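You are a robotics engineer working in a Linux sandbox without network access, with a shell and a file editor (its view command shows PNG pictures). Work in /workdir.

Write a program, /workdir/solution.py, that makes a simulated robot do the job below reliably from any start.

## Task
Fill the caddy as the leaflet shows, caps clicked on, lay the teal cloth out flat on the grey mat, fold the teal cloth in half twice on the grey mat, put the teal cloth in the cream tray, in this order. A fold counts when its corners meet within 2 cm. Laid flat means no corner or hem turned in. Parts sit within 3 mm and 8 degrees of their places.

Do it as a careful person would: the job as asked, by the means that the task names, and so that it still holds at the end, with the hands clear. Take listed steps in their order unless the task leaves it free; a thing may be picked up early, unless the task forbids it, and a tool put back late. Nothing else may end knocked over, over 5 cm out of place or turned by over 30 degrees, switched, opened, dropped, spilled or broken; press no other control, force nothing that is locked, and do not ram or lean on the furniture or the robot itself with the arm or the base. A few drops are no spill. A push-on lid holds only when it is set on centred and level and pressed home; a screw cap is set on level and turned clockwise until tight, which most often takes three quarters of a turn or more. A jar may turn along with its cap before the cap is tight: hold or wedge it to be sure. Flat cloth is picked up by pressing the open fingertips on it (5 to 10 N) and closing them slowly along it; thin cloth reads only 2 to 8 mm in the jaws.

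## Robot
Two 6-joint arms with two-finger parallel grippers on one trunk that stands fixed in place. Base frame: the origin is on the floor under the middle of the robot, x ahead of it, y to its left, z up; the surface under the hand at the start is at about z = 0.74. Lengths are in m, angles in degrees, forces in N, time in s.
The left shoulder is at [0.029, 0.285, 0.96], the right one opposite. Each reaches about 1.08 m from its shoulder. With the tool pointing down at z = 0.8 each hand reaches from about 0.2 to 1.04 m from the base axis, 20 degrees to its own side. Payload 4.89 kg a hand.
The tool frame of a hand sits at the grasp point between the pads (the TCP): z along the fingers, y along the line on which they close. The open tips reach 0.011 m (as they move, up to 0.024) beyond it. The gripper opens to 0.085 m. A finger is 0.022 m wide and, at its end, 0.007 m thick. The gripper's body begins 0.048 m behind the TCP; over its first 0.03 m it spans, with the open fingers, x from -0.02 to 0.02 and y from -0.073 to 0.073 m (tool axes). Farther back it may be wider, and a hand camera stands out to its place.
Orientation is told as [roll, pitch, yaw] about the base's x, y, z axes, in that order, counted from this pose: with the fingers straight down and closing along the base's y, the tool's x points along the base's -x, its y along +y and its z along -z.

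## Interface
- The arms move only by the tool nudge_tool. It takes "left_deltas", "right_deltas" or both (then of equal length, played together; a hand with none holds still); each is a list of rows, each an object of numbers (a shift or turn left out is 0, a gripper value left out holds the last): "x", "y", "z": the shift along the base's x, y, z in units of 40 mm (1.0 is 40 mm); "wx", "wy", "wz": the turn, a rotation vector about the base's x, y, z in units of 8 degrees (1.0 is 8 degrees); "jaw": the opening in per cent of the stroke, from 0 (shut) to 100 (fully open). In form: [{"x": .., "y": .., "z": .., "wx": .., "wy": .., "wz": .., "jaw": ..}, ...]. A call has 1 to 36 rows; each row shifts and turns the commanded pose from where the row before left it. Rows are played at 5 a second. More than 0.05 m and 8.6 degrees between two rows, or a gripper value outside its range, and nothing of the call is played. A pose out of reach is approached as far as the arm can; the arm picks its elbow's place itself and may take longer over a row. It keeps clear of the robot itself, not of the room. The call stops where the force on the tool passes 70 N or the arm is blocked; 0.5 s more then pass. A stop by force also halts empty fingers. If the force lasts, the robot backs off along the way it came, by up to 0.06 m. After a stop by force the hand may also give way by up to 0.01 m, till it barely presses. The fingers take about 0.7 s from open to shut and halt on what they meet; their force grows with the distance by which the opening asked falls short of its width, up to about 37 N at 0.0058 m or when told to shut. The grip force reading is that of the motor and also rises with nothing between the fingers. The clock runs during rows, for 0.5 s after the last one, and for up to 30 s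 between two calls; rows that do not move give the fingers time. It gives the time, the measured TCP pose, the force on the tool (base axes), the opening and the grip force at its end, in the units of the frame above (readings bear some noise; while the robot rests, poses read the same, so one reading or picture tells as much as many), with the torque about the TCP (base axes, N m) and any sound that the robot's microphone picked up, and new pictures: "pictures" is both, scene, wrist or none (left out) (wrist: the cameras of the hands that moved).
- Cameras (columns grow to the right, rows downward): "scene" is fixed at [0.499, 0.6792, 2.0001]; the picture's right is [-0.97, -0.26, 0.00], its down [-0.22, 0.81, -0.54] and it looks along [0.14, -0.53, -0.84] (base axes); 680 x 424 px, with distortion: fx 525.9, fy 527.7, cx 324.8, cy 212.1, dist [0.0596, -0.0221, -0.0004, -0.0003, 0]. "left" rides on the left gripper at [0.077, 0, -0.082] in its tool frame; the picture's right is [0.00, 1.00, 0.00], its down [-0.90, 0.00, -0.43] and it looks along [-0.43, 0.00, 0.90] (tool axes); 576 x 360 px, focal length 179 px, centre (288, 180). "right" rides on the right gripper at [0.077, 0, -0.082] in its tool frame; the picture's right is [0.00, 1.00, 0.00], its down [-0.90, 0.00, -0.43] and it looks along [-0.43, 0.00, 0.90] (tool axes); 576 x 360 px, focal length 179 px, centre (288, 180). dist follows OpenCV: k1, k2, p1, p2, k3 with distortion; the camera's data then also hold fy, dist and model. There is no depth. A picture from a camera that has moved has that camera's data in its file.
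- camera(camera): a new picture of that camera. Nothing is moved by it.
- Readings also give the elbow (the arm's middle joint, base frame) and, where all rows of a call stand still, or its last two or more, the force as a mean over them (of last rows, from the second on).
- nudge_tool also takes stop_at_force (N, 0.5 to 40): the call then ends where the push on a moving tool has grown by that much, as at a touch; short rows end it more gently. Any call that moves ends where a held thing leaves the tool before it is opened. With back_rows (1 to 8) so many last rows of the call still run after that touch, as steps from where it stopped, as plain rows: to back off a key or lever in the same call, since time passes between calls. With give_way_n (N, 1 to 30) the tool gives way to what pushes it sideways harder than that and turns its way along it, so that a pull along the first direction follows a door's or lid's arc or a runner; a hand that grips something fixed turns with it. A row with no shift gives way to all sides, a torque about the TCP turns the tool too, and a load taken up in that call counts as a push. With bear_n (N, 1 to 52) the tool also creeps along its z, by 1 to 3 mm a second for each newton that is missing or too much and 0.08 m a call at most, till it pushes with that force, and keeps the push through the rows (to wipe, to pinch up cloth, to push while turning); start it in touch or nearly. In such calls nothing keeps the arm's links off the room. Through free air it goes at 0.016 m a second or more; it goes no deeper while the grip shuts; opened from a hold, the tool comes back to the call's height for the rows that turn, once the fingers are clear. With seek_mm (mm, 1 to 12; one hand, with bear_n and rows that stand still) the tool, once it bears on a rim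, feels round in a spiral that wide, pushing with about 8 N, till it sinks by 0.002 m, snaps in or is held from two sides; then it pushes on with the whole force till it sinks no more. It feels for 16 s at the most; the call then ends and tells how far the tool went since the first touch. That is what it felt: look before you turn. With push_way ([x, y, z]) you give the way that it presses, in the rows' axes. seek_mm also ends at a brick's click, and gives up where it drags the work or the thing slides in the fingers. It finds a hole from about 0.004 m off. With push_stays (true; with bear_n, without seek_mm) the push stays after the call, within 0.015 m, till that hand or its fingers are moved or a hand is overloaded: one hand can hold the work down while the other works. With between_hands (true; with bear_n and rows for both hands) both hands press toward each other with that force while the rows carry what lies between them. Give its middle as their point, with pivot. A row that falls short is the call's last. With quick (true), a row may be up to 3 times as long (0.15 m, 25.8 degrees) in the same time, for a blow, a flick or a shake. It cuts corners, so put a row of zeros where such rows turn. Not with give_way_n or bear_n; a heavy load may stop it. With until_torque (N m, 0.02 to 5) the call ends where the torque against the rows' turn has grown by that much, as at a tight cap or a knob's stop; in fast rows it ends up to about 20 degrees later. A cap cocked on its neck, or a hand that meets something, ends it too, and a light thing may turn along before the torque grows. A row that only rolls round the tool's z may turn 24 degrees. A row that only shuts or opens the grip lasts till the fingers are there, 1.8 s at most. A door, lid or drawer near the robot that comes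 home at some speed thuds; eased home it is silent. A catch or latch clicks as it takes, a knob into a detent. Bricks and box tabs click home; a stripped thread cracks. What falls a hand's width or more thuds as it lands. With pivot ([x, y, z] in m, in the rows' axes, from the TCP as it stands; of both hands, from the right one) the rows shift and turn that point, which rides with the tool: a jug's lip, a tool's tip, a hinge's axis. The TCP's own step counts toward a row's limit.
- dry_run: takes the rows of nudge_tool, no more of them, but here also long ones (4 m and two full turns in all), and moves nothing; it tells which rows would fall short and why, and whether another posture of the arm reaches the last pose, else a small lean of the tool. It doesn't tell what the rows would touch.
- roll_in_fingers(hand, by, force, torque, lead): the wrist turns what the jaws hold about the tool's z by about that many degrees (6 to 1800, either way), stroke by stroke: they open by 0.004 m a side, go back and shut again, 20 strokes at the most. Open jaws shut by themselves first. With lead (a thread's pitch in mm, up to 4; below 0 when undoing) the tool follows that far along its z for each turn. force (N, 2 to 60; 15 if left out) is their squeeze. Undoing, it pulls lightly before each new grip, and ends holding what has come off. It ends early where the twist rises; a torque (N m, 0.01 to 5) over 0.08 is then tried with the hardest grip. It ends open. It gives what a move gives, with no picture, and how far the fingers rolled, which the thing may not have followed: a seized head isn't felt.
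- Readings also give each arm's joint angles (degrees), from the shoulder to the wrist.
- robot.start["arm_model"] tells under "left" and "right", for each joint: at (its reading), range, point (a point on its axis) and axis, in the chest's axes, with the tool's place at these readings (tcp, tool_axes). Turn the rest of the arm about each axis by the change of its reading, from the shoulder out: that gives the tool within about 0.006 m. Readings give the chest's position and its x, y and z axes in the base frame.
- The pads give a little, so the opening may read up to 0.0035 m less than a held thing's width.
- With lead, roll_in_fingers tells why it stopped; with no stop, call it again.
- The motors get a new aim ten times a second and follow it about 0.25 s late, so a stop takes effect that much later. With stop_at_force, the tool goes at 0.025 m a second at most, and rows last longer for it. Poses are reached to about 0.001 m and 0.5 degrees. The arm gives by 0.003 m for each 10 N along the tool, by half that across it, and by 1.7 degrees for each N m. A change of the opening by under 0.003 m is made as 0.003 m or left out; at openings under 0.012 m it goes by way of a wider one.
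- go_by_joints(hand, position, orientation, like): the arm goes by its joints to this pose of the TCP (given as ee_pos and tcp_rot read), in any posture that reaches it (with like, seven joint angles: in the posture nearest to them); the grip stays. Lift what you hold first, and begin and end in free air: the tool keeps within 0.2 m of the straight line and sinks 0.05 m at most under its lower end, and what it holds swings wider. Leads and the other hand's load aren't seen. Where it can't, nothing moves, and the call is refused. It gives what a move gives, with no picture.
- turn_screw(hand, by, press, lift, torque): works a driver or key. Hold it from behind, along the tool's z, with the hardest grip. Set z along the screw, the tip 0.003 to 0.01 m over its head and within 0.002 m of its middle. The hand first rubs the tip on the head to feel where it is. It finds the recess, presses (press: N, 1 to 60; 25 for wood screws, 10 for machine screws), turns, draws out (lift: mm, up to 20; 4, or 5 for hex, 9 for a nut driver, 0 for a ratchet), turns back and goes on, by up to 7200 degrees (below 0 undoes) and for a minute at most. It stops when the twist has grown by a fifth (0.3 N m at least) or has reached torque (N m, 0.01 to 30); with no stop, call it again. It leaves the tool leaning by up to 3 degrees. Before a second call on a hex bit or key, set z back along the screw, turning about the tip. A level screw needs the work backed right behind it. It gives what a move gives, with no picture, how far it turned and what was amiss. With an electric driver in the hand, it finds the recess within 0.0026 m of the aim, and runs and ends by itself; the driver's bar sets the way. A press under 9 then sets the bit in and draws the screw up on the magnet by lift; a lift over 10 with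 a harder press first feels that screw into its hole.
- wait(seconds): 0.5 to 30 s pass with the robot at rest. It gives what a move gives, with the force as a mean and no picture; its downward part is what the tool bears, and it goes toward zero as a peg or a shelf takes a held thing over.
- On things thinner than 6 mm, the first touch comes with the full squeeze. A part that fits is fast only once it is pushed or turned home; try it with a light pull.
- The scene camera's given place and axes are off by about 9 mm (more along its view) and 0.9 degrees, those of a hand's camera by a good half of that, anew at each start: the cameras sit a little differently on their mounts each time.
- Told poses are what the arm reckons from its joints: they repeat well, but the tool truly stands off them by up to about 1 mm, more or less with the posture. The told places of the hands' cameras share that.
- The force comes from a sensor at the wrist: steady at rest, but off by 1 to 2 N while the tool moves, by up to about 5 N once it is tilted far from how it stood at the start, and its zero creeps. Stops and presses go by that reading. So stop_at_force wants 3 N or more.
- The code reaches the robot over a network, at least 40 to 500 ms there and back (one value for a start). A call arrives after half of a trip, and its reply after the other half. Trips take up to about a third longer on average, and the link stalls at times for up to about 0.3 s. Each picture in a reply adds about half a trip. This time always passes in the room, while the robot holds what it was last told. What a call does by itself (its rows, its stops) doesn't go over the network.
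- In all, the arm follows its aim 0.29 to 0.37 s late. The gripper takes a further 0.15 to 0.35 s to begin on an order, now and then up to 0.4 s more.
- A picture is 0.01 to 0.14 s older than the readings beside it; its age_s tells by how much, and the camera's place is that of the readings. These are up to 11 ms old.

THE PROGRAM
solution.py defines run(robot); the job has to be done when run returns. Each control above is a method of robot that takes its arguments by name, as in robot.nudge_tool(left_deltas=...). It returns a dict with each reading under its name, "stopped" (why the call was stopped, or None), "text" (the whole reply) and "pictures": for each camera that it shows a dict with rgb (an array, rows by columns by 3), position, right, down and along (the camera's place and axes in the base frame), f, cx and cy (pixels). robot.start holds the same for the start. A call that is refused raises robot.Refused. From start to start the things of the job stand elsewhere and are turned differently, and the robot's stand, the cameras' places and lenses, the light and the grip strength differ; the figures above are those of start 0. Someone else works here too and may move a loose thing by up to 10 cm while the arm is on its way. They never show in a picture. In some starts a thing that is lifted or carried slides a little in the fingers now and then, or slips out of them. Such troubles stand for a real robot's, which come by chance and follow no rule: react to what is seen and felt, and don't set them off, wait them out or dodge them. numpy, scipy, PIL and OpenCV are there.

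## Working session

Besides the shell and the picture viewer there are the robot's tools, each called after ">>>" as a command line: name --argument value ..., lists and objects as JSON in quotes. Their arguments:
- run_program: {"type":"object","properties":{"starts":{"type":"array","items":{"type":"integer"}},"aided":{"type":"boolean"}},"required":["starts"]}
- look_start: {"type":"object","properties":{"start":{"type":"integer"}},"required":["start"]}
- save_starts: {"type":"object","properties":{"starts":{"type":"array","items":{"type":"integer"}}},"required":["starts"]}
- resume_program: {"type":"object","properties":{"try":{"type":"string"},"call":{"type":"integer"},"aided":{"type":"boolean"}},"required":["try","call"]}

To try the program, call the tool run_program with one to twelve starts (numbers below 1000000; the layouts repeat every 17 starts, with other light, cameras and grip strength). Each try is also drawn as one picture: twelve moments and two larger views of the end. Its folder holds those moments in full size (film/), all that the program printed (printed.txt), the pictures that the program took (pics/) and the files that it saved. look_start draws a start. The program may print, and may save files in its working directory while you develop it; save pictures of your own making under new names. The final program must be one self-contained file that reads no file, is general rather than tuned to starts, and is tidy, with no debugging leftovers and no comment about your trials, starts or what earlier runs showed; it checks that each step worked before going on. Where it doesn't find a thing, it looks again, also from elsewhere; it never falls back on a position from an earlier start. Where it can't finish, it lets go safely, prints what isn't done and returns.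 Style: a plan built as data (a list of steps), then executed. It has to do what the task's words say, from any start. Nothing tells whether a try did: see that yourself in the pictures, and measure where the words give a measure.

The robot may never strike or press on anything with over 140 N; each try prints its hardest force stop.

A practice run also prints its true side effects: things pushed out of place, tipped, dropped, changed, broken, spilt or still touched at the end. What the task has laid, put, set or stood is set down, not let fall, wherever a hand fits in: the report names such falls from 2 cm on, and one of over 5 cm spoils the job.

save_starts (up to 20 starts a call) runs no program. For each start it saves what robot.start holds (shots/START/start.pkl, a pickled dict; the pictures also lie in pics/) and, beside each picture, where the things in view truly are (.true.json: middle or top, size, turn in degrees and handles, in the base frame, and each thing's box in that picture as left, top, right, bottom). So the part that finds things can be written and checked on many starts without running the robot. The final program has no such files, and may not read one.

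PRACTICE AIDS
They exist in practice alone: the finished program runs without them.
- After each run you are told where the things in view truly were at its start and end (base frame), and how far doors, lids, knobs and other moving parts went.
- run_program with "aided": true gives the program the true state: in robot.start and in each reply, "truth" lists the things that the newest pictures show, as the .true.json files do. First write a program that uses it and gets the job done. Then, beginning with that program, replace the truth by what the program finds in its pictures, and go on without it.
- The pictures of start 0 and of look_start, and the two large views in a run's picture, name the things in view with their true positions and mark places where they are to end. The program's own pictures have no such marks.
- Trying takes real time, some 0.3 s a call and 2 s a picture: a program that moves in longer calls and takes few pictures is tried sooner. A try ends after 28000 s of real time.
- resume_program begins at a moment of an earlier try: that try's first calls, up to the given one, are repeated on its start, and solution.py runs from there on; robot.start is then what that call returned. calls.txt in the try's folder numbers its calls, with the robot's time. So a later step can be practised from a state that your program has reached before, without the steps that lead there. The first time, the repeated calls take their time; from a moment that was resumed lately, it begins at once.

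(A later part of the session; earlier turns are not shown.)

>>> run_program --starts '[124,125,128,129,130,131,134,135,136,137,138,139]' --aided true

```text
start 124: the program ran to its end; ended at 178 s after 112 calls; force stops 0; side effects: none; picture: runs/070_start124/film.png
truly, at the start (base frame, m): screen spray bottle middle [0.743, -0.333, 0.782], turned 13.0 degrees; alcohol bottle middle [0.811, -0.322, 0.777], turned 167.0 degrees; lens polish bottle middle [0.717, -0.506, 0.773], turned -28.0 degrees; swab tube middle [0.867, -0.52, 0.767], turned 122.0 degrees; air blower middle [0.781, -0.56, 0.781], turned 139.0 degrees; lens brush middle [0.755, -0.389, 0.775], turned -7.0 degrees; cleaning putty pot middle [0.656, -0.282, 0.761], turned -2.0 degrees; blue bottle cap middle [0.652, -0.392, 0.75], turned -123.0 degrees; red bottle cap middle [0.647, -0.466, 0.75], turned -33.0 degrees; green bottle cap middle [0.824, -0.263, 0.75], turned -74.0 degrees; teal cloth middle [0.689, 0.223, 0.764], its own corners [[0.62, 0.293, 0.744], [0.69, 0.248, 0.741], [0.764, 0.205, 0.741], [0.67, 0.3, 0.76]], 19% lying open; grey mat top [0.833, -0.035, 0.742], turned -90.0 degrees; cream tray top [1.012, 0.296, 0.744], turned -83.0 degrees; cleaning caddy middle [0.916, -0.375, 0.75], turned -90.0 degrees
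truly, at the end (base frame, m): screen spray bottle middle [0.79, -0.337, 0.757], turned 109.0 degrees; alcohol bottle middle [0.944, -0.375, 0.781], turned 167.0 degrees; lens polish bottle middle [0.944, -0.435, 0.777], turned -29.0 degrees; swab tube middle [0.867, -0.52, 0.767], turned 122.0 degrees; air blower middle [0.781, -0.56, 0.781], turned 139.0 degrees; lens brush middle [0.755, -0.389, 0.775], turned -7.0 degrees; cleaning putty pot middle [0.656, -0.282, 0.761], turned -2.0 degrees; blue bottle cap middle [0.652, -0.392, 0.75], turned -123.0 degrees; red bottle cap middle [0.647, -0.466, 0.75], turned -33.0 degrees; green bottle cap middle [0.824, -0.263, 0.75], turned -74.0 degrees; teal cloth middle [0.689, 0.223, 0.764], its own corners [[0.62, 0.293, 0.744], [0.69, 0.248, 0.741], [0.764, 0.205, 0.741], [0.67, 0.3, 0.76]], 19% lying open; grey mat top [0.833, -0.035, 0.742], turned -90.0 degrees; cream tray top [1.012, 0.296, 0.744], turned -83.0 degrees; cleaning caddy middle [0.916, -0.375, 0.75], turned -90.0 degrees; cream tray middle [1.012, 0.296, 0.751], turned -83.0 degrees
Stopped: the screen spray bottle is not to be seen. Not done: put the screen spray bottle in the caddy; click the green cap on; click the red cap on; click the blue cap on; put the putty pot in the caddy; put the air blower in the caddy; put the swab tube in the caddy; put the lens brush in the caddy; check the caddy; lay the cloth out flat on the mat; fold the cloth in half; fold the cloth in half again; put the cloth in the tray; check the cloth in the tray; check that the caddy is still filled.
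real 287

start 125: the program ran to its end; ended at 1484 s after 792 calls; force stops 0; side effects: none; picture: runs/070_start125/film.png
truly, at the start (base frame, m): screen spray bottle middle [0.807, -0.356, 0.782], turned 97.0 degrees; alcohol bottle middle [0.812, -0.21, 0.777], turned -8.0 degrees; lens polish bottle middle [0.758, -0.285, 0.773], turned -44.0 degrees; swab tube middle [0.841, -0.509, 0.767], turned -12.0 degrees; air blower middle [0.659, -0.441, 0.781], turned 175.0 degrees; lens brush middle [0.788, -0.559, 0.775], turned -22.0 degrees; cleaning putty pot middle [0.667, -0.505, 0.761], turned 120.0 degrees; blue bottle cap middle [0.654, -0.317, 0.75], turned 66.0 degrees; red bottle cap middle [0.807, -0.459, 0.75], turned 38.0 degrees; green bottle cap middle [0.701, -0.299, 0.75], turned 94.0 degrees; teal cloth middle [0.691, 0.324, 0.757], its own corners [[0.619, 0.401, 0.771], [0.673, 0.343, 0.741], [0.772, 0.308, 0.741], [0.677, 0.413, 0.741]], 27% lying open; grey mat top [0.833, 0.015, 0.742], turned -90.0 degrees; cream tray top [0.978, 0.345, 0.744], turned -100.0 degrees
truly, at the end (base frame, m): screen spray bottle middle [0.936, -0.269, 0.786], turned 99.0 degrees; alcohol bottle middle [0.939, -0.329, 0.781], turned -7.0 degrees; lens polish bottle middle [0.941, -0.388, 0.777], turned -43.0 degrees; swab tube middle [0.88, -0.25, 0.772], turned -11.0 degrees; air blower middle [0.882, -0.303, 0.786], turned 178.0 degrees; lens brush middle [0.883, -0.357, 0.779], turned -20.0 degrees; cleaning putty pot middle [0.886, -0.409, 0.766], turned 160.0 degrees; blue bottle cap middle [0.936, -0.269, 0.827], turned 69.0 degrees; red bottle cap middle [0.939, -0.329, 0.817], turned 63.0 degrees; green bottle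 cap middle [0.941, -0.388, 0.809], turned 96.0 degrees; teal cloth middle [0.986, 0.347, 0.749], its own corners [[0.904, 0.296, 0.748], [0.897, 0.296, 0.751], [0.9, 0.297, 0.752], [0.907, 0.305, 0.745]], 26% lying open; grey mat top [0.833, 0.015, 0.742], turned -90.0 degrees; cream tray top [0.978, 0.346, 0.744], turned -100.0 degrees; cleaning caddy middle [0.912, -0.33, 0.75], turned -88.0 degrees; cream tray middle [0.978, 0.346, 0.751], turned -100.0 degrees
Starting the cloth over: forced tray.
real 4433

start 128: the program ran to its end; ended at 1103 s after 661 calls; force stops 0; side effects: none; picture: runs/070_start128/film.png
truly, at the start (base frame, m): screen spray bottle middle [0.751, -0.272, 0.782], turned -121.0 degrees; alcohol bottle middle [0.712, -0.367, 0.777], turned 155.0 degrees; lens polish bottle middle [0.605, -0.204, 0.773], turned 103.0 degrees; swab tube middle [0.634, -0.461, 0.767], turned 117.0 degrees; air blower middle [0.828, -0.5, 0.781], turned 37.0 degrees; lens brush middle [0.622, -0.34, 0.775], turned 50.0 degrees; cleaning putty pot middle [0.659, -0.265, 0.761], turned -142.0 degrees; blue bottle cap middle [0.733, -0.207, 0.75], turned 71.0 degrees; red bottle cap middle [0.677, -0.196, 0.75], turned -13.0 degrees; green bottle cap middle [0.776, -0.369, 0.75], turned -93.0 degrees; teal cloth middle [0.647, 0.339, 0.765], its own corners [[0.576, 0.415, 0.757], [0.645, 0.382, 0.741], [0.709, 0.347, 0.741], [0.615, 0.407, 0.779]], 17% lying open; grey mat top [0.783, 0.065, 0.742], turned -90.0 degrees; cream tray top [0.999, 0.407, 0.744], turned -116.0 degrees
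truly, at the end (base frame, m): screen spray bottle middle [0.895, -0.215, 0.786], turned -121.0 degrees; alcohol bottle middle [0.894, -0.275, 0.781], turned 155.0 degrees; lens polish bottle middle [0.894, -0.335, 0.777], turned 104.0 degrees; swab tube middle [0.838, -0.194, 0.772], turned 117.0 degrees; air blower middle [0.838, -0.248, 0.786], turned 38.0 degrees; lens brush middle [0.837, -0.302, 0.779], turned 50.0 degrees; cleaning putty pot middle [0.837, -0.353, 0.766], turned -150.0 degrees; blue bottle cap middle [0.895, -0.215, 0.827], turned 72.0 degrees; red bottle cap middle [0.894, -0.275, 0.817], turned -44.0 degrees; green bottle cap middle [0.894, -0.335, 0.809], turned -93.0 degrees; teal cloth middle [1.01, 0.413, 0.749], its own corners [[0.921, 0.395, 0.745], [0.919, 0.387, 0.759], [0.913, 0.387, 0.746], [0.917, 0.387, 0.745]], 26% lying open; grey mat top [0.783, 0.065, 0.742], turned -90.0 degrees; cream tray top [0.999, 0.407, 0.744], turned -116.0 degrees; cleaning caddy middle [0.866, -0.275, 0.75], turned -90.0 degrees
real 3093

start 129: the program ran to its end; ended at 1538 s after 802 calls; force stops 0; side effects: none; picture: runs/070_start129/film.png
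truly, at the start (base frame, m): screen spray bottle middle [0.743, -0.486, 0.782], turned 3.0 degrees; alcohol bottle middle [0.676, -0.164, 0.777], turned -158.0 degrees; lens polish bottle middle [0.702, -0.321, 0.773], turned 51.0 degrees; swab tube middle [0.689, -0.421, 0.767], turned 135.0 degrees; air blower middle [0.522, -0.279, 0.781], turned -37.0 degrees; lens brush middle [0.606, -0.316, 0.775], turned 105.0 degrees; cleaning putty pot middle [0.595, -0.215, 0.761], turned -142.0 degrees; blue bottle cap middle [0.598, -0.396, 0.75], turned -140.0 degrees; red bottle cap middle [0.542, -0.376, 0.75], turned 25.0 degrees; green bottle cap middle [0.581, -0.151, 0.75], turned -156.0 degrees; teal cloth middle [0.611, 0.397, 0.763], its own corners [[0.53, 0.443, 0.763], [0.61, 0.407, 0.741], [0.709, 0.412, 0.744], [0.563, 0.445, 0.756]], 20% lying open; grey mat top [0.733, 0.065, 0.742], turned -90.0 degrees; cream tray top [0.98, 0.382, 0.744], turned -105.0 degrees; cleaning caddy middle [0.816, -0.275, 0.75], turned -90.0 degrees
truly, at the end (base frame, m): screen spray bottle middle [0.843, -0.215, 0.786], turned 3.0 degrees; alcohol bottle middle [0.844, -0.275, 0.781], turned -159.0 degrees; lens polish bottle middle [0.843, -0.335, 0.777], turned 51.0 degrees; swab tube middle [0.787, -0.193, 0.772], turned 135.0 degrees; air blower middle [0.786, -0.247, 0.786], turned -38.0 degrees; lens brush middle [0.786, -0.302, 0.779], turned 105.0 degrees; cleaning putty pot middle [0.786, -0.354, 0.766], turned -55.0 degrees; blue bottle cap middle [0.843, -0.215, 0.827], turned -133.0 degrees; red bottle cap middle [0.844, -0.275, 0.817], turned 14.0 degrees; green bottle cap middle [0.843, -0.335, 0.809], turned -110.0 degrees; teal cloth middle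 [0.977, 0.383, 0.748], its own corners [[0.889, 0.348, 0.746], [0.89, 0.356, 0.745], [0.886, 0.346, 0.753], [0.883, 0.352, 0.745]], 27% lying open; grey mat top [0.733, 0.065, 0.742], turned -90.0 degrees; cream tray top [0.98, 0.382, 0.744], turned -105.0 degrees; cleaning caddy middle [0.816, -0.275, 0.75], turned -90.0 degrees
Starting the cloth over: forced tray.
real 4483

start 130: the program ran to its end; ended at 1557 s after 784 calls; force stops 0; side effects: none; picture: runs/070_start130/film.png
truly, at the start (base frame, m): screen spray bottle middle [0.7, -0.586, 0.782], turned -35.0 degrees; alcohol bottle middle [0.651, -0.313, 0.777], turned 171.0 degrees; lens polish bottle middle [0.716, -0.273, 0.773], turned -83.0 degrees; swab tube middle [0.742, -0.363, 0.767], turned -75.0 degrees; air blower middle [0.689, -0.46, 0.781], turned -130.0 degrees; lens brush middle [0.581, -0.341, 0.775], turned -168.0 degrees; cleaning putty pot middle [0.6, -0.249, 0.761], turned -60.0 degrees; blue bottle cap middle [0.681, -0.382, 0.75], turned 131.0 degrees; red bottle cap middle [0.637, -0.562, 0.75], turned -72.0 degrees; green bottle cap middle [0.745, -0.528, 0.75], turned 98.0 degrees; teal cloth middle [0.676, 0.227, 0.757], its own corners [[0.62, 0.321, 0.756], [0.665, 0.268, 0.741], [0.751, 0.184, 0.741], [0.668, 0.302, 0.758]], 26% lying open; grey mat top [0.783, -0.035, 0.742], turned -90.0 degrees; cream tray top [0.943, 0.332, 0.744], turned -80.0 degrees; cleaning caddy middle [0.866, -0.375, 0.75], turned -90.0 degrees
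truly, at the end (base frame, m): screen spray bottle middle [0.894, -0.315, 0.786], turned -45.0 degrees; alcohol bottle middle [0.894, -0.375, 0.781], turned 171.0 degrees; lens polish bottle middle [0.894, -0.435, 0.777], turned -83.0 degrees; swab tube middle [0.838, -0.294, 0.772], turned -75.0 degrees; air blower middle [0.837, -0.347, 0.786], turned -131.0 degrees; lens brush middle [0.837, -0.402, 0.779], turned -167.0 degrees; cleaning putty pot middle [0.838, -0.454, 0.766], turned -61.0 degrees; blue bottle cap middle [0.894, -0.315, 0.827], turned 78.0 degrees; red bottle cap middle [0.894, -0.375, 0.817], turned -72.0 degrees; green bottle cap middle [0.894, -0.435, 0.809], turned 99.0 degrees; teal cloth middle [0.941, 0.327, 0.749], its own corners [[0.865, 0.259, 0.745], [0.877, 0.271, 0.745], [0.867, 0.267, 0.751], [0.867, 0.258, 0.747]], 27% lying open; grey mat top [0.783, -0.035, 0.742], turned -90.0 degrees; cream tray top [0.943, 0.332, 0.744], turned -80.0 degrees; cleaning caddy middle [0.866, -0.375, 0.75], turned -90.0 degrees; cream tray middle [0.943, 0.332, 0.751], turned -80.0 degrees
Starting the cloth over: the corners of the folded cloth don't meet well.
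real 4457

start 131: the program ran to its end; ended at 1502 s after 801 calls; force stops 0; side effects: none; picture: runs/070_start131/film.png
truly, at the start (base frame, m): screen spray bottle middle [0.728, -0.409, 0.782], turned 172.0 degrees; alcohol bottle middle [0.74, -0.166, 0.777], turned -139.0 degrees; lens polish bottle middle [0.574, -0.242, 0.773], turned -117.0 degrees; swab tube middle [0.606, -0.501, 0.767], turned -85.0 degrees; air blower middle [0.876, -0.453, 0.781], turned -71.0 degrees; lens brush middle [0.579, -0.025, 0.775], turned 119.0 degrees; cleaning putty pot middle [0.631, -0.217, 0.761], turned 17.0 degrees; blue bottle cap middle [0.642, -0.291, 0.75], turned -170.0 degrees; red bottle cap middle [0.665, -0.375, 0.75], turned 179.0 degrees; green bottle cap middle [0.711, -0.305, 0.75], turned 47.0 degrees; teal cloth middle [0.636, 0.337, 0.758], its own corners [[0.553, 0.402, 0.742], [0.619, 0.356, 0.741], [0.725, 0.314, 0.741], [0.572, 0.397, 0.756]], 21% lying open; grey mat top [0.783, 0.065, 0.742], turned -90.0 degrees; cream tray top [0.974, 0.402, 0.744], turned -107.0 degrees; cleaning caddy middle [0.866, -0.275, 0.75], turned -90.0 degrees
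truly, at the end (base frame, m): screen spray bottle middle [0.894, -0.215, 0.786], turned 172.0 degrees; alcohol bottle middle [0.894, -0.275, 0.781], turned -138.0 degrees; lens polish bottle middle [0.894, -0.335, 0.777], turned -117.0 degrees; swab tube middle [0.838, -0.193, 0.772], turned -85.0 degrees; air blower middle [0.838, -0.247, 0.786], turned -72.0 degrees; lens brush middle [0.836, -0.302, 0.779], turned 119.0 degrees; cleaning putty pot middle [0.837, -0.354, 0.766], turned 17.0 degrees; blue bottle cap middle [0.894, -0.215, 0.827], turned -133.0 degrees; red bottle cap middle [0.894, -0.275, 0.817], turned 179.0 degrees; green bottle cap middle [0.894, -0.335, 0.809], turned 46.0 degrees; teal cloth middle [0.986, 0.406, 0.748], its own corners [[0.899, 0.364, 0.755], [0.896, 0.365, 0.752], [0.891, 0.371, 0.75], [0.898, 0.378, 0.745]], 26% lying open; grey mat top [0.783, 0.065, 0.742], turned -90.0 degrees; cream tray top [0.974, 0.402, 0.744], turned -107.0 degrees; cleaning caddy middle [0.866, -0.275, 0.75], turned -90.0 degrees; cream tray middle [0.974, 0.402, 0.751], turned -107.0 degrees
Starting the cloth over: forced tray.
real 4751

start 134: the program ran to its end; ended at 1197 s after 711 calls; force stops 0; side effects: none; picture: runs/070_start134/film.png
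truly, at the start (base frame, m): screen spray bottle middle [0.516, -0.259, 0.782], turned 153.0 degrees; alcohol bottle middle [0.475, -0.084, 0.777], turned 68.0 degrees; lens polish bottle middle [0.594, -0.261, 0.773], turned -44.0 degrees; swab tube middle [0.649, -0.192, 0.767], turned 93.0 degrees; air blower middle [0.717, -0.451, 0.781], turned -179.0 degrees; lens brush middle [0.558, -0.411, 0.775], turned -10.0 degrees; cleaning putty pot middle [0.575, -0.472, 0.761], turned 35.0 degrees; blue bottle cap middle [0.666, -0.3, 0.75], turned 0.0 degrees; red bottle cap middle [0.572, -0.205, 0.75], turned -3.0 degrees; green bottle cap middle [0.584, -0.161, 0.75], turned -105.0 degrees; teal cloth middle [0.571, 0.354, 0.757], its own corners [[0.522, 0.441, 0.771], [0.561, 0.385, 0.741], [0.692, 0.29, 0.747], [0.561, 0.447, 0.745]], 28% lying open; grey mat top [0.683, 0.065, 0.742], turned -90.0 degrees; cream tray top [0.846, 0.428, 0.744], turned -86.0 degrees; cleaning caddy middle [0.766, -0.275, 0.75], turned -90.0 degrees; cream tray middle [0.846, 0.428, 0.751], turned -86.0 degrees
truly, at the end (base frame, m): screen spray bottle middle [0.794, -0.215, 0.786], turned 153.0 degrees; alcohol bottle middle [0.794, -0.274, 0.781], turned 68.0 degrees; lens polish bottle middle [0.794, -0.334, 0.777], turned -44.0 degrees; swab tube middle [0.738, -0.193, 0.772], turned 93.0 degrees; air blower middle [0.737, -0.246, 0.786], turned -179.0 degrees; lens brush middle [0.737, -0.301, 0.779], turned -10.0 degrees; cleaning putty pot middle [0.738, -0.353, 0.766], turned 73.0 degrees; blue bottle cap middle [0.794, -0.215, 0.827], turned 1.0 degrees; red bottle cap middle [0.794, -0.274, 0.817], turned -4.0 degrees; green bottle cap middle [0.794, -0.334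, 0.809], turned -30.0 degrees; teal cloth middle [0.848, 0.432, 0.748], its own corners [[0.768, 0.37, 0.754], [0.78, 0.378, 0.747], [0.777, 0.365, 0.745], [0.771, 0.365, 0.754]], 27% lying open; grey mat top [0.683, 0.065, 0.742], turned -90.0 degrees; cream tray top [0.846, 0.428, 0.744], turned -86.0 degrees; cleaning caddy middle [0.766, -0.275, 0.75], turned -90.0 degrees; cream tray middle [0.846, 0.428, 0.751], turned -86.0 degrees
Starting the cloth over: forced tray.
real 3735

start 135: the program ran to its end; ended at 1161 s after 557 calls; force stops 0; side effects: none; picture: runs/070_start135/film.png
truly, at the start (base frame, m): screen spray bottle middle [0.4, -0.202, 0.782], turned 111.0 degrees; alcohol bottle middle [0.39, -0.542, 0.777], turned 146.0 degrees; lens polish bottle middle [0.33, -0.411, 0.773], turned -72.0 degrees; swab tube middle [0.537, -0.507, 0.767], turned 158.0 degrees; air blower middle [0.447, -0.273, 0.781], turned 55.0 degrees; lens brush middle [0.607, -0.514, 0.775], turned -146.0 degrees; cleaning putty pot middle [0.455, -0.348, 0.761], turned -37.0 degrees; blue bottle cap middle [0.315, -0.317, 0.75], turned 83.0 degrees; red bottle cap middle [0.287, -0.209, 0.75], turned -22.0 degrees; green bottle cap middle [0.336, -0.254, 0.75], turned -61.0 degrees; teal cloth middle [0.345, 0.333, 0.761], its own corners [[0.3, 0.419, 0.748], [0.362, 0.371, 0.741], [0.435, 0.283, 0.745], [0.291, 0.372, 0.749]], 20% lying open; grey mat top [0.483, 0.015, 0.742], turned -90.0 degrees; cream tray top [0.646, 0.337, 0.744], turned -107.0 degrees; cleaning caddy middle [0.566, -0.325, 0.75], turned -90.0 degrees; cream tray middle [0.646, 0.337, 0.751], turned -107.0 degrees; leaflet middle [0.808, -0.093, 0.873],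 turned -87.0 degrees
truly, at the end (base frame, m): screen spray bottle middle [0.591, -0.264, 0.786], turned 109.0 degrees; alcohol bottle middle [0.592, -0.324, 0.781], turned 148.0 degrees; lens polish bottle middle [0.592, -0.383, 0.777], turned -72.0 degrees; swab tube middle [0.535, -0.244, 0.772], turned 163.0 degrees; air blower middle [0.535, -0.298, 0.786], turned 56.0 degrees; lens brush middle [0.535, -0.351, 0.779], turned -145.0 degrees; cleaning putty pot middle [0.537, -0.403, 0.766], turned 1.0 degrees; blue bottle cap middle [0.591, -0.264, 0.827], turned 77.0 degrees; red bottle cap middle [0.592, -0.324, 0.817], turned -15.0 degrees; green bottle cap middle [0.592, -0.383, 0.809], turned -61.0 degrees; teal cloth middle [0.659, 0.341, 0.748], its own corners [[0.574, 0.306, 0.745], [0.573, 0.295, 0.745], [0.571, 0.295, 0.748], [0.572, 0.298, 0.751]], 27% lying open; grey mat top [0.483, 0.015, 0.742], turned -90.0 degrees; cream tray top [0.646, 0.337, 0.744], turned -107.0 degrees; cleaning caddy middle [0.565, -0.324, 0.75], turned -90.0 degrees; cream tray middle [0.646, 0.337, 0.751], turned -107.0 degrees
real 3245

start 136: the program ran to its end; ended at 1112 s after 620 calls; force stops 0; side effects: none; picture: runs/070_start136/film.png
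truly, at the start (base frame, m): screen spray bottle middle [0.654, -0.381, 0.782], turned 124.0 degrees; alcohol bottle middle [0.73, -0.501, 0.777], turned -164.0 degrees; lens polish bottle middle [0.801, -0.609, 0.773], turned 133.0 degrees; swab tube middle [0.616, -0.477, 0.767], turned 176.0 degrees; air blower middle [0.594, -0.42, 0.781], turned 178.0 degrees; lens brush middle [0.623, -0.571, 0.775], turned 166.0 degrees; cleaning putty pot middle [0.713, -0.299, 0.761], turned -2.0 degrees; blue bottle cap middle [0.676, -0.571, 0.75], turned -111.0 degrees; red bottle cap middle [0.653, -0.274, 0.75], turned -124.0 degrees; green bottle cap middle [0.721, -0.375, 0.75], turned 146.0 degrees; teal cloth middle [0.644, 0.278, 0.756], its own corners [[0.587, 0.367, 0.769], [0.637, 0.315, 0.741], [0.737, 0.243, 0.741], [0.649, 0.371, 0.741]], 27% lying open; grey mat top [0.783, -0.035, 0.742], turned -90.0 degrees; cream tray top [0.931, 0.306, 0.744], turned -95.0 degrees
truly, at the end (base frame, m): screen spray bottle middle [0.893, -0.314, 0.786], turned 125.0 degrees; alcohol bottle middle [0.894, -0.374, 0.781], turned -164.0 degrees; lens polish bottle middle [0.894, -0.434, 0.777], turned 133.0 degrees; swab tube middle [0.837, -0.293, 0.772], turned 176.0 degrees; air blower middle [0.837, -0.347, 0.786], turned -160.0 degrees; lens brush middle [0.836, -0.401, 0.779], turned 166.0 degrees; cleaning putty pot middle [0.837, -0.453, 0.766], turned -2.0 degrees; blue bottle cap middle [0.893, -0.314, 0.827], turned -111.0 degrees; red bottle cap middle [0.894, -0.374, 0.817], turned -124.0 degrees; green bottle cap middle [0.894, -0.434, 0.809], turned -176.0 degrees; teal cloth middle [0.937, 0.309, 0.75], its own corners [[0.857, 0.252, 0.749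], [0.848, 0.254, 0.749], [0.853, 0.255, 0.746], [0.868, 0.261, 0.745]], 26% lying open; grey mat top [0.783, -0.035, 0.742], turned -90.0 degrees; cream tray top [0.931, 0.306, 0.744], turned -95.0 degrees; cleaning caddy middle [0.866, -0.375, 0.75], turned -90.0 degrees; cream tray middle [0.931, 0.306, 0.751], turned -95.0 degrees
Starting the cloth over: forced mat.
real 3424

start 137: the program ran to its end; ended at 1615 s after 823 calls; force stops 0; side effects: none; picture: runs/070_start137/film.png
truly, at the start (base frame, m): screen spray bottle middle [0.72, -0.309, 0.782], turned -141.0 degrees; alcohol bottle middle [0.753, -0.386, 0.777], turned 63.0 degrees; lens polish bottle middle [0.852, -0.616, 0.773], turned -88.0 degrees; swab tube middle [0.757, -0.55, 0.767], turned -73.0 degrees; air blower middle [0.771, -0.476, 0.781], turned 169.0 degrees; lens brush middle [0.827, -0.537, 0.775], turned 104.0 degrees; cleaning putty pot middle [0.821, -0.338, 0.761], turned -85.0 degrees; blue bottle cap middle [0.785, -0.614, 0.75], turned -25.0 degrees; red bottle cap middle [0.691, -0.569, 0.75], turned -149.0 degrees; green bottle cap middle [0.668, -0.312, 0.75], turned 175.0 degrees; teal cloth middle [0.767, 0.227, 0.765], its own corners [[0.713, 0.31, 0.766], [0.773, 0.249, 0.741], [0.869, 0.161, 0.745], [0.732, 0.288, 0.782]], 20% lying open; grey mat top [0.883, -0.085, 0.742], turned -90.0 degrees; cream tray top [1.049, 0.277, 0.744], turned -101.0 degrees
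truly, at the end (base frame, m): screen spray bottle middle [0.994, -0.365, 0.786], turned -140.0 degrees; alcohol bottle middle [0.994, -0.425, 0.781], turned 85.0 degrees; lens polish bottle middle [0.994, -0.486, 0.777], turned -88.0 degrees; swab tube middle [0.938, -0.344, 0.772], turned -74.0 degrees; air blower middle [0.937, -0.398, 0.786], turned 168.0 degrees; lens brush middle [0.937, -0.452, 0.779], turned 104.0 degrees; cleaning putty pot middle [0.937, -0.504, 0.766], turned -85.0 degrees; blue bottle cap middle [0.994, -0.365, 0.827], turned 6.0 degrees; red bottle cap middle [0.994, -0.425, 0.817], turned -149.0 degrees; green bottle cap middle [0.994, -0.486, 0.809], turned 174.0 degrees; teal cloth middle [1.032, 0.274, 0.749], its own corners [[0.936, 0.258, 0.769], [0.966, 0.258, 0.746], [0.943, 0.248, 0.751], [0.936, 0.256, 0.768]], 27% lying open; grey mat top [0.883, -0.085, 0.742], turned -90.0 degrees; cream tray top [1.049, 0.277, 0.744], turned -101.0 degrees; cleaning caddy middle [0.966, -0.425, 0.75], turned -90.0 degrees; cream tray middle [1.049, 0.277, 0.751], turned -101.0 degrees
real 5222

start 138: the program ran to its end; ended at 1245 s after 706 calls; force stops 0; side effects: none; picture: runs/070_start138/film.png
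truly, at the start (base frame, m): screen spray bottle middle [0.646, -0.407, 0.782], turned -18.0 degrees; alcohol bottle middle [0.717, -0.392, 0.777], turned 152.0 degrees; lens polish bottle middle [0.716, -0.291, 0.773], turned -61.0 degrees; swab tube middle [0.741, -0.191, 0.767], turned 85.0 degrees; air blower middle [0.65, -0.312, 0.781], turned 30.0 degrees; lens brush middle [0.824, -0.183, 0.775], turned -124.0 degrees; cleaning putty pot middle [0.663, -0.192, 0.761], turned 73.0 degrees; blue bottle cap middle [0.902, -0.496, 0.75], turned -165.0 degrees; red bottle cap middle [0.752, -0.46, 0.75], turned 34.0 degrees; green bottle cap middle [0.803, -0.252, 0.75], turned -170.0 degrees; teal cloth middle [0.736, 0.402, 0.758], its own corners [[0.654, 0.459, 0.766], [0.722, 0.438, 0.741], [0.812, 0.331, 0.742], [0.713, 0.489, 0.744]], 23% lying open; grey mat top [0.833, 0.065, 0.742], turned -90.0 degrees; cream tray top [0.995, 0.4, 0.744], turned -98.0 degrees
truly, at the end (base frame, m): screen spray bottle middle [0.944, -0.215, 0.786], turned -18.0 degrees; alcohol bottle middle [0.944, -0.276, 0.781], turned 154.0 degrees; lens polish bottle middle [0.944, -0.334, 0.777], turned -61.0 degrees; swab tube middle [0.887, -0.194, 0.772], turned 84.0 degrees; air blower middle [0.888, -0.248, 0.786], turned 30.0 degrees; lens brush middle [0.886, -0.303, 0.779], turned -124.0 degrees; cleaning putty pot middle [0.888, -0.354, 0.766], turned 74.0 degrees; blue bottle cap middle [0.944, -0.215, 0.827], turned -165.0 degrees; red bottle cap middle [0.944, -0.276, 0.817], turned 39.0 degrees; green bottle cap middle [0.944, -0.334, 0.809], turned 167.0 degrees; teal cloth middle [0.985, 0.391, 0.749], its own corners [[0.897, 0.356, 0.745], [0.892,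 0.354, 0.747], [0.892, 0.351, 0.748], [0.897, 0.352, 0.75]], 26% lying open; grey mat top [0.833, 0.065, 0.742], turned -90.0 degrees; cream tray top [0.995, 0.4, 0.744], turned -98.0 degrees; cleaning caddy middle [0.916, -0.275, 0.75], turned -90.0 degrees; cream tray middle [0.995, 0.4, 0.751], turned -98.0 degrees
Starting the cloth over: forced tray.
real 4010

start 139: the program ran to its end; ended at 1784 s after 1020 calls; force stops 0; side effects: none; picture: runs/070_start139/film.png
truly, at the start (base frame, m): screen spray bottle middle [0.772, -0.375, 0.782], turned 143.0 degrees; alcohol bottle middle [0.735, -0.279, 0.777], turned 78.0 degrees; lens polish bottle middle [0.691, -0.362, 0.773], turned 37.0 degrees; swab tube middle [0.892, -0.569, 0.767], turned -48.0 degrees; air blower middle [0.727, -0.447, 0.781], turned -86.0 degrees; lens brush middle [0.683, -0.307, 0.775], turned -26.0 degrees; cleaning putty pot middle [0.629, -0.23, 0.761], turned 98.0 degrees; blue bottle cap middle [0.744, -0.525, 0.75], turned -5.0 degrees; red bottle cap middle [0.817, -0.449, 0.75], turned 125.0 degrees; green bottle cap middle [0.637, -0.335, 0.75], turned -133.0 degrees; teal cloth middle [0.73, 0.28, 0.765], its own corners [[0.668, 0.359, 0.746], [0.735, 0.299, 0.741], [0.822, 0.249, 0.742], [0.703, 0.342, 0.765]], 18% lying open; grey mat top [0.833, -0.035, 0.742], turned -90.0 degrees; cream tray top [1.031, 0.293, 0.744], turned -89.0 degrees
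truly, at the end (base frame, m): screen spray bottle middle [0.944, -0.314, 0.786], turned 144.0 degrees; alcohol bottle middle [0.944, -0.375, 0.781], turned 77.0 degrees; lens polish bottle middle [0.944, -0.434, 0.777], turned 81.0 degrees; swab tube middle [0.887, -0.293, 0.772], turned -48.0 degrees; air blower middle [0.888, -0.347, 0.786], turned -80.0 degrees; lens brush middle [0.887, -0.401, 0.779], turned -26.0 degrees; cleaning putty pot middle [0.888, -0.454, 0.766], turned 98.0 degrees; blue bottle cap middle [0.944, -0.314, 0.827], turned 33.0 degrees; red bottle cap middle [0.944, -0.375, 0.817], turned 128.0 degrees; green bottle cap middle [0.944, -0.434, 0.809], turned -134.0 degrees; teal cloth middle [1.023, 0.288, 0.749], its own corners [[0.941, 0.24, 0.745], [0.945, 0.248, 0.745], [0.938, 0.243, 0.751], [0.931, 0.244, 0.756]], 28% lying open; grey mat top [0.833, -0.035, 0.742], turned -90.0 degrees; cream tray top [1.031, 0.293, 0.744], turned -89.0 degrees; cleaning caddy middle [0.917, -0.375, 0.75], turned -90.0 degrees
Starting the cloth over: forced tray.
real 6145
```

```bash
cd /workdir; cat > t_sum.py <<'E'
import re,glob,sys,numpy as np,itertools
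def spread(line):
    c=np.array([[float(v) for v in m] for m in re.findall(r'\((-?\d+), (-?\d+), (?:np.float64\()?(-?[\d.]+)',line)])
    return int(round(max(np.linalg.norm(a-b) for a,b in itertools.combinations(c,2))))
for f in sorted(glob.glob(f'/workdir/runs/{sys.argv[1]}_*/log.txt')):
    out=[]; last=''; t0=0
    for l in open(f):
        if not l.startswith('# '): continue
        w=l.split(); k=w[2]
        if k=='DONE':
            if w[3] in('get_bearings','measure_caddy','set_in_socket','put_cap_on','fold_once','put_in_tray'): continue
            out.append(f"[{w[3].split('_')[-1]} #{w[1]} {float(w[4]):.0f}]")
        elif k=='TRUE':
            last=w[3]
            if last=='laid': out.append(w[5])
            if last=='heap': out.append('H')
            if last=='hem': out.append('h')
            if last=='trail': out.append('t')
            if last=='bare': out.append('b')
        elif k=='TAUTEN': out.append('T')
        elif k=='curl': out.append(f'c{w[3][0]}{float(w[4]):.0f}/{w[5]}')
        elif k=='GAP': out.append('G'+w[3])
        elif k=='intray': out.append('@'+re.sub(r'\s+',' ',l.split('at')[-1].strip()))
        elif k in('LOST','END','FAILED','SLIP','UNPINCH','SNAG'): out.append('!'+w[1]+' '+k[:2]+' '+' '.join(w[3:])[:24]+'!')
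        elif k=='ERR' and last in('fold2','tray'): out.append(f'{last[0]}{spread(l)}')
    print(f.split('start')[1][:-8],' '.join(out))
E
python3 t_sum.py 070; grep -vE "survey|^[0-9]+ +camer" runs/070_start124/log.txt | sed -n '/^# 7[0-9] /,$p' | cut -c1-260 | head -40
```

```text
124 !74 SL [ 0.8689 -0.3128 0.782 ]!
125 !78 SN [-0.0748 -0.4421 13.2087! !207 SN [ 0.4864 0.176 13.8998]! [caddy #238 412] 0.27 H t 0.87 h 0.95 h 0.98 cl-3/1 cr-1/4 [flat #397 740] b b f13 G5.5 [again #450 849] f13 @[0.0068 0.0022] -7 t10 G3.5 !480 EN Untidy('forced tray')! 0.26 t t t 0.96 cl12/15 cr-2/1 h !605 LO the hand doesn't get to ! 0.96 cl12/15 cr-2/1 h 0.99 cl5/1 cr0/4 T 1.0 [flat #678 1276] b b b b b f18 G8.5 [again #755 1418] f18 @[0.0097 0.0049] -5 t15 G4.5 [tray #785 1474] [caddy #789 1478]
128 [caddy #234 346] 0.17 H t t 0.82 h 0.96 cl-1/1 cr-2/1 T 0.96 h 0.97 cl-3/1 cr4/3 T 0.95 h 0.97 cl8/10 cr7/1 T 0.9 h 1.0 cl7/10 cr-1/1 T 1.0 [flat #564 930] b b b f17 G12.0 [again #624 1041] f17 @[0.0131 0.0125] -5 t16 G11.5 [tray #654 1092] [caddy #658 1097]
129 !117 SL [ 0.7456 -0.3035 0.7704]! !236 SN [-0.1665 0.1795 12.5981]! [caddy #268 450] 0.2 H t t t t t 1.0 cl-4/1 cr3/1 T 1.0 [flat #439 811] b b b !485 EN forced unpinch! !485 UN ! b f18 G4.0 [again #517 965] f18 @[0.0033 0.0068] -9 t19 G3.0 !547 EN Untidy('forced tray')! 0.27 t t t t 0.98 cl4/4 cr6/9 T 1.0 [flat #705 1349] b b b f13 G10.0 [again #765 1472] f13 @[0.0029 0.0036] -8 t14 G9.5 [tray #795 1526] [caddy #799 1531]
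130 [caddy #247 451] 0.26 H t t t t 1.0 cl6/8 cr6/9 h 1.0 cl11/13 cr8/9 h !438 LO the hand doesn't get to ! 1.0 cl11/13 cr8/9 h 0.99 cl-8/1 cr2/3 [flat #499 974] b b b b !553 UN ! b f17 G18.5 !585 EN Untidy("the corners of t! 0.27 H t 0.98 cl5/6 cr-3/1 T 0.99 [flat #687 1360] b b b f14 G12.0 [again #747 1486] f14 @[ 0.0005 -0.0007] -14 t17 G5.5 [tray #777 1544] [caddy #781 1550]
131 [caddy #254 418] 0.21 H t t t t t 0.97 h 0.99 cl2/5 cr3/1 [flat #485 894] b b b f12 G9.5 [again #546 1020] f12 @[0.0069 0.0051] -5 t14 G9.0 !576 EN Untidy('forced tray')! 0.27 t t 0.99 cl5/6 cr0/2 T 0.99 [flat #696 1304] b b b b f16 G14.5 [again #764 1437] f16 @[0.0116 0.0093] -4 t17 G16.5 [tray #794 1490] [caddy #798 1495]
134 !40 SN [-0.4383 -0.2785 12.8988! [caddy #236 355] 0.28 H t 0.98 cl7/11 cr4/5 h 1.0 cl-2/1 cr7/9 T 1.0 [flat #387 620] b b b !433 EN forced unpinch! !433 UN ! b f23 G10.0 [again #465 764] f23 @[ 0.0024 -0.0043] -4 t20 G15.5 !495 EN Untidy('forced tray')! 0.27 t t 0.98 cl0/1 cr7/3 T 0.99 [flat #614 1029] b b b f20 G6.0 [again #674 1137] f20 @[0.0053 0.0044] -6 t17 G3.0 [tray #704 1186] [caddy #708 1191]
135 !207 SN [ 0.6381 0.1683 11.6987]! [caddy #238 454] 0.2 H t t t 1.0 cl3/6 cr-1/1 T 1.0 h 1.0 cl0/3 cr4/6 [flat #458 951] b b b f10 G4.5 [again #520 1086] f10 @[0.0119 0.0116] 0 t12 G4.0 [tray #550 1148] [caddy #554 1153]
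136 [caddy #236 386] 0.27 H t 0.98 h 0.99 cl-3/1 cr-0/1 T 1.0 [flat #374 658] b b b f12 G0.0 !434 EN Untidy('forced mat')! 0.26 H t 1.0 cl-3/1 cr11/12 [flat #522 931] b b b f18 G0.0 [again #583 1047] f18 @[0.0067 0.0068] -5 t21 G10.0 [tray #613 1101] [caddy #617 1106]
137 [caddy #235 426] 0.2 H t t t t t t 0.97 cl5/11 cr4/8 h !458 LO the hand doesn't get to ! 0.97 cl6/11 cr4/8 h !475 LO the hand doesn't get to ! 0.97 cl6/11 cr4/8 h 0.98 cl7/11 cr2/7 T 0.91 h 0.97 cl9/10 cr6/12 h 0.95 h 1.0 cl0/1 cr9/1 T 1.0 [flat #690 1364] b b b b b b b f39 G8.5 [again #786 1540] f39 @[-0.012 -0.0056] -18 t38 G3.5 [tray #816 1604] [caddy #820 1608]
138 [caddy #234 360] 0.23 H t t 1.0 cl-2/1 cr-2/1 T 0.91 h 1.0 cl-0/2 cr-2/2 [flat #405 678] b b b f20 G0.0 [again #467 795] f20 @[ 0.0048 -0.0033] -3 t18 G0.0 !497 EN Untidy('forced tray')! 0.27 t t 1.0 cl-2/1 cr-2/2 [flat #607 1064] b b b f15 G0.0 [again #669 1180] f15 @[-0.0041 -0.0056] -14 t8 G8.0 [tray #699 1235] [caddy #703 1240]
139 [caddy #250 375] 0.18 H t t 0.8 h 1.0 cl-2/1 cr-0/2 [flat #394 646] b b b f16 G10.0 [again #454 753] f16 @[-0.0047 -0.0017] -20 t18 G4.5 !484 EN Untidy('forced tray')! 0.26 t t t t t t t t !649 LO the cloth doesn't hang o! 0.23 H t t t 0.9 h 0.98 cl15/18 cr7/1 h !848 LO the hand doesn't get to ! 0.98 cl15/18 cr8/1 h 0.98 cl-3/2 cr10/13 T 0.98 [flat #923 1614] b b b f17 G0.0 [again #983 1720] f17 @[-0.0068 -0.002 ] -16 t18 G7.0 [tray #1013 1774] [caddy #1017 1779]
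# 73 sag [0.91 0.89 0.84 0.8  0.75 0.71 0.66 0.61 0.56 0.51 0.47 0.44 0.41 0.4 ] (array([-0.5, -0.8, 26.7]), 0)
# 73 way 21 [25 25 25 25 25 43 43 43 43 43 43]
74 115.0 nudge bear<bring_over  R [0.8691, -0.3125, 0.8501] [-0.1, 0.0, -10.9] F[-0.6, 0.0, -0.7] g0.022 0.1 stopped in row 16 (right hand): the held thing left the tool; the commanded pose is now the measured one
# 74 SLIP [ 0.8689 -0.3128  0.782 ]
75 116.4 nudge set_gap<let_go  R [0.8692, -0.3125, 0.85] [-0.1, 0.0, -10.9] F[-0.82, -0.15, -0.51] g0.0432 0.0 
76 118.1 nudge shift<let_go  R [0.8688, -0.3125, 0.8975] [-0.1, 0.0, -10.9] F[-0.1, -0.5, -0.8] g0.0432 0.0 
77 119.1 nudge shift<let_go  R [0.8688, -0.3124, 0.8979] [-0.1, 0.0, -10.9] F[-0.1, -0.4, -0.7] g0.0432 0.1 
78 120.7 nudge fly<look_from  R [0.9454, -0.3748, 0.8849] [-0.1, 0.1, 0.0] F[-0.2, 0.7, -0.5] g0.0852 0.0 
# 79 sits screen spray bottle [-3.3858 -1.0837] 0.42 ([0.79, -0.337, 0.757], 90, 0.739)
80 122.9 nudge fly<look_from  R [0.8994, -0.315, 0.9054] [-0.1, 0.0, 0.0] F[0.1, -0.3, -0.1] g0.0852 0.1 
# 81 sits screen spray bottle [-10.0379   3.5584] 0.45 ([0.79, -0.337, 0.757], 90, 0.739)
82 124.8 nudge fly<look_from  R [0.9219, -0.2146, 0.9045] [0.2, -0.2, 0.0] F[-1.2, -0.3, -0.6] g0.0852 0.1 
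# 83 sits screen spray bottle [-9.1325 10.0735] 0.46 ([0.79, -0.337, 0.757], 90, 0.739)
84 126.8 nudge fly<look_from  R [0.946, -0.3136, 0.8855] [-0.1, 0.2, -0.1] F[-0.7, 0.1, -0.4] g0.0504 0.0 
# 85 pick screen spray bottle 0.0 [ 0.8557 -0.3223  0.74  ] 0.04 [65.7 14.7]
86 129.8 nudge fly<look_from  R [0.7433, -0.2335, 0.9604] [0.0, -0.1, -0.1] F[0.2, -0.1, -0.7] g0.0852 0.1 
88 132.2 nudge fly<look_from  R [0.7442, -0.4054, 0.9597] [0.1, -0.1, -0.1] F[0.2, 0.1, -0.4] g0.0852 0.1 
90 134.3 nudge fly<look_from  R [0.7452, -0.5635, 0.9603] [0.1, 0.0, 0.4] F[-0.3, 1.0, -0.8] g0.0852 0.1 
92 136.6 nudge fly<look_from  R [0.8743, -0.454, 0.9688] [0.0, 0.1, -0.1] F[-0.1, -0.4, -0.1] g0.0852 0.1 
94 141.8 nudge fly<look_from  R [0.8538, -0.2341, 0.9509] [0.0, 0.0, -0.1] F[-0.2, -0.7, 0.2] g0.0852 0.1 
96 144.1 nudge fly<look_from  R [0.7332, -0.0842, 0.9499] [0.0, 0.0, -0.1] F[-0.2, -0.6, -0.1] g0.0852 0.0 
98 146.8 nudge fly<look_from  R [0.6935, -0.3239, 0.9204] [0.1, 0.0, -0.1] F[-0.2, -0.1, -0.3] g0.0852 0.1 
100 149.1 nudge fly<look_from  R [0.6949, -0.4948, 0.9191] [0.0, 0.1, 0.4] F[0.1, 0.7, -0.4] g0.0852 0.1 
102 151.7 nudge fly<look_from  R [0.8644, -0.5933, 0.9499] [-0.3, 0.0, -0.1] F[-0.3, 0.1, -0.6] g0.0852 0.1 
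104 158.9 nudge fly<look_from  R [0.8341, -0.3641, 0.9204] [0.2, -0.1, -0.2] F[-0.1, -0.3, -0.6] g0.0852 0.0 
106 161.6 nudge fly<look_from  R [0.8835, -0.1142, 0.9603] [0.0, -0.1, 0.3] F[0.0, -0.3, -0.6] g0.0852 0.0 
108 163.9 nudge fly<look_from  R [0.7729, 0.0456, 0.9799] [-0.1, -0.3, -0.2] F[0.4, -0.3, -0.3] g0.0852 0.1 
110 172.9 nudge fly<let_cloth_go  L [0.7126, 0.2952, 0.9501] [-0.2, 0.1, -0.1] F[0.3, 0.0, 0.0] g0.0852 0.0 
111 175.9 nudge fly<let_cloth_go  R [0.7142, -0.3651, 0.9503] [0.2, 0.1, -0.2] F[-0.3, -0.4, -0.2] g0.0852 0.0 
112 177.5 nudge fly<withdraw  L [0.6612, 0.3459, 0.9997] [-0.1, 0.0, -0.1] F[0.3, 0.0, -0.4] g0.0852 0.1 R [0.6644, -0.4144, 0.9996] [0.1, 0.1, 0.3] F[0.2, 0.7, -0.7] g0.0852 0.2 
```

```bash
cd /workdir; cat > t_bias.py <<'E'
import re,glob,sys,numpy as np,itertools
def P(l): return np.array([[float(v) for v in m] for m in re.findall(r'\((-?\d+), (-?\d+), (?:np.float64\()?(-?[\d.]+)',l)])
def sp(c): return max(np.linalg.norm(a-b) for a,b in itertools.combinations(c,2))
A=[];T=[]
for r in sys.argv[1:]:
  for f in sorted(glob.glob(f'/workdir/runs/{r}_*/log.txt')):
    last='';strip=None;done=True;line=''
    for l in open(f):
        if not l.startswith('# '): continue
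        w=l.split(); k=w[2]
        if k=='strip': ang=float(l.split(']')[1].split()[0]); meas=[round(float(x)) for x in re.findall(r'-?\d+\.?\d*',l.split('bared')[1])]
        if k=='TRUE': last=w[3]
        if k=='gaps': gaps=re.findall(r'\((0\.\d+)',l)
        if k=='ERR' and last=='bare': strip=P(l); last=''; done=False
        if k=='ERR' and last=='fold2' and not done:
            done=True; c=P(l)
            right=np.argsort(strip[:,1]); far,near=right[:2],right[2:]
            far=sorted(far,key=lambda k:strip[k,0]); near=sorted(near,key=lambda k:-strip[k,0])
            o=[*far,*near]; c=c[o]; st=strip[o]
            if line: print(line)
            line=f.split('start')[1][:-8]+' m%s'%','.join(map(str,meas))+' R(%d,%d,z%d) L(%d,%d,z%d)'%(*(st[1]-st[0])[:2]*[1,-1],st[0,2],*(st[2]-st[3])[:2],st[3,2])+' g'+'/'.join(str(round(1e4*float(g))) for g in gaps)+' '+'|'.join('%3d %3d %2d'%tuple(p) for p in c)+' =%d'%round(sp(c))
            if sp(c)<30: A.append(c)
        if k=='ERR' and last=='tray':
            c=P(l)[o]; line+='  T '+'|'.join('%3d %3d %2d'%tuple(p) for p in c)+' =%d'%round(sp(c)); last=''
            if sp(c)<30: T.append(c)
    if line: print(line)
for A in (np.array(A),np.array(T)): print(len(A),A.mean(0).round(1).tolist(),A.std(0).round(1).tolist())
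E
python3 t_bias.py 070
```

```text
125 m8,8,8,5,1 R(9,-4,z10) L(10,2,z3) g28/20   6   1  1|  3   2  6| -5   0  8| -4  -4  8 =13  T   5  -2  3|  0   0  7| -2   3  9| -3   0  9 =10
125 m7,9,10,8,3 R(11,2,z13) L(8,10,z9) g43/15   9   1  1| -2  -2  4| -2   2 13| -4   0 13 =18  T   7  -4  3| -2  -2  6| -2   2 10| -3   5  9 =15
128 m6,8,9,4,3 R(12,2,z3) L(9,4,z13) g44/17   8   2  1| -3  -1  1| -5   2  2| -1  -2 15 =17  T   7   0  3| -2   0  3| -4   3  4| -1  -2 17 =16
129 m8,8,12,6,2 R(12,0,z5) L(7,12,z7) g31/25   3  -3  1| -6   3  2| -5   6 11|  7  -6 10 =18  T   2  -4  4| -7   4  6| -1   7  8|  7  -7 12 =19
129 m8,8,8,4,0 R(6,1,z10) L(5,1,z8) g48/17   6   2  1| -1  -3  2| -2   4  1| -3  -2  9 =13  T   6  -1  3| -2  -3  4|  0   4  3| -5   0 11 =14
130 m12,8,10,2,1 R(9,-4,z5) L(13,1,z4) g32/71   6  -2  1|  0  10  1| -4  -1  7| -1  -6  8 =17
130 m6,7,8,4,2 R(8,0,z3) L(6,3,z6) g48/23   7  -5  1| -3   5  1| -5   1  2|  0  -2  8 =14  T   5  -9  3| -4   5  3| -5   3  5|  4   1  9 =17
131 m6,7,7,4,1 R(9,-2,z2) L(8,3,z8) g40/20   5  -2  1|  0  -1  3| -4   5  6| -1  -2 10 =12  T   3  -5  3|  1  -2  5| -3   7  7| -1   0 12 =14
131 m6,7,8,5,1 R(13,-3,z5) L(6,4,z8) g36/16   7   2  1|  0   6  6| -4  -2  9| -2  -6 12 =16  T   9   1  3|  0   5  8| -4  -1 10| -4  -5 13 =17
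134 m5,8,7,5,2 R(12,2,z13) L(5,1,z7) g44/32  12   7  1| -3   2  6| -5  -3  5| -4  -7 11 =23  T  10   2  3| -6   1  7| -8  -5  6|  4   2 13 =20
134 m8,8,4,9,4 R(10,8,z5) L(5,4,z3) g44/20  12  -3  7| -2  -1  1| -7   1 12| -2   3 13 =20  T   8  -6  5| -5  -3  3| -4   3 12|  1   6 12 =17
135 m6,8,8,3,0 R(9,-6,z7) L(3,4,z5) g41/20   6   2  1| -3  -2  1| -2   0  4| -1  -1  7 =10  T   8   1  3| -3  -2  3| -4   0  6| -1   0  9 =12
136 m7,8,9,3,1 R(7,-1,z6) L(8,3,z3) g36/24   7   1  1| -1  -1  1| -5   3  2|  0  -4  5 =12
136 m8,9,10,2,2 R(9,4,z14) L(10,1,z3) g36/32   5  -8  1|  1   4  3| -4   7  5| -3  -4  5 =18  T   7 -11  3| -1   3  4| -2   8  7| -3  -1  7 =21
137 m6,7,8,5,2 R(13,4,z4) L(7,3,z6) g31/19  20 -14  2| -5  -4  1|-10  11  4| -5   8  6 =39  T   7 -20  4| -7   1  9| -1   9 26|  1  10 27 =38
138 m6,6,7,3,0 R(6,-4,z3) L(7,1,z6) g32/16   9   5  1| -3   0  1| -8  -4  5|  1  -1  7 =20  T   8   2  3| -7   0  3| -9  -4  7|  7   2  9 =18
138 m8,8,6,2,0 R(11,-3,z3) L(9,1,z4) g35/16   8   1  1| -1   3  2| -6   0  5| -2  -5  6 =15  T   3  -2  3|  0   3  5| -3   2  6| -1  -3  8 =8
139 m2,8,9,7,1 R(8,1,z7) L(2,5,z5) g35/23   5  -6  1| -1   5  2| -5   2 11|  1  -2  9 =16  T   1 -10  3|  0   4  3| -2   5 12|  1   2 12 =18
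139 m8,8,8,4,3 R(13,6,z16) L(10,4,z3) g31/20   5  -5  1| -1  -5  1| -4  10  1|  0   0  7 =17  T   4  -6  3| -4  -2  3|  0   8 14| -1   1  9 =18
18 [[7.0, -0.6, 1.3], [-1.4, 1.3, 2.4], [-4.6, 1.8, 6.1], [-1.1, -2.8, 9.1]] [[2.3, 3.8, 1.4], [1.9, 3.7, 1.8], [1.5, 3.5, 3.8], [2.5, 2.5, 2.8]]
16 [[5.8, -3.4, 3.2], [-2.6, 0.7, 4.6], [-3.3, 2.8, 7.9], [0.1, 0.1, 10.7]] [[2.6, 4.1, 0.5], [2.5, 2.8, 1.7], [2.4, 3.8, 3.0], [3.6, 3.2, 2.4]]
```

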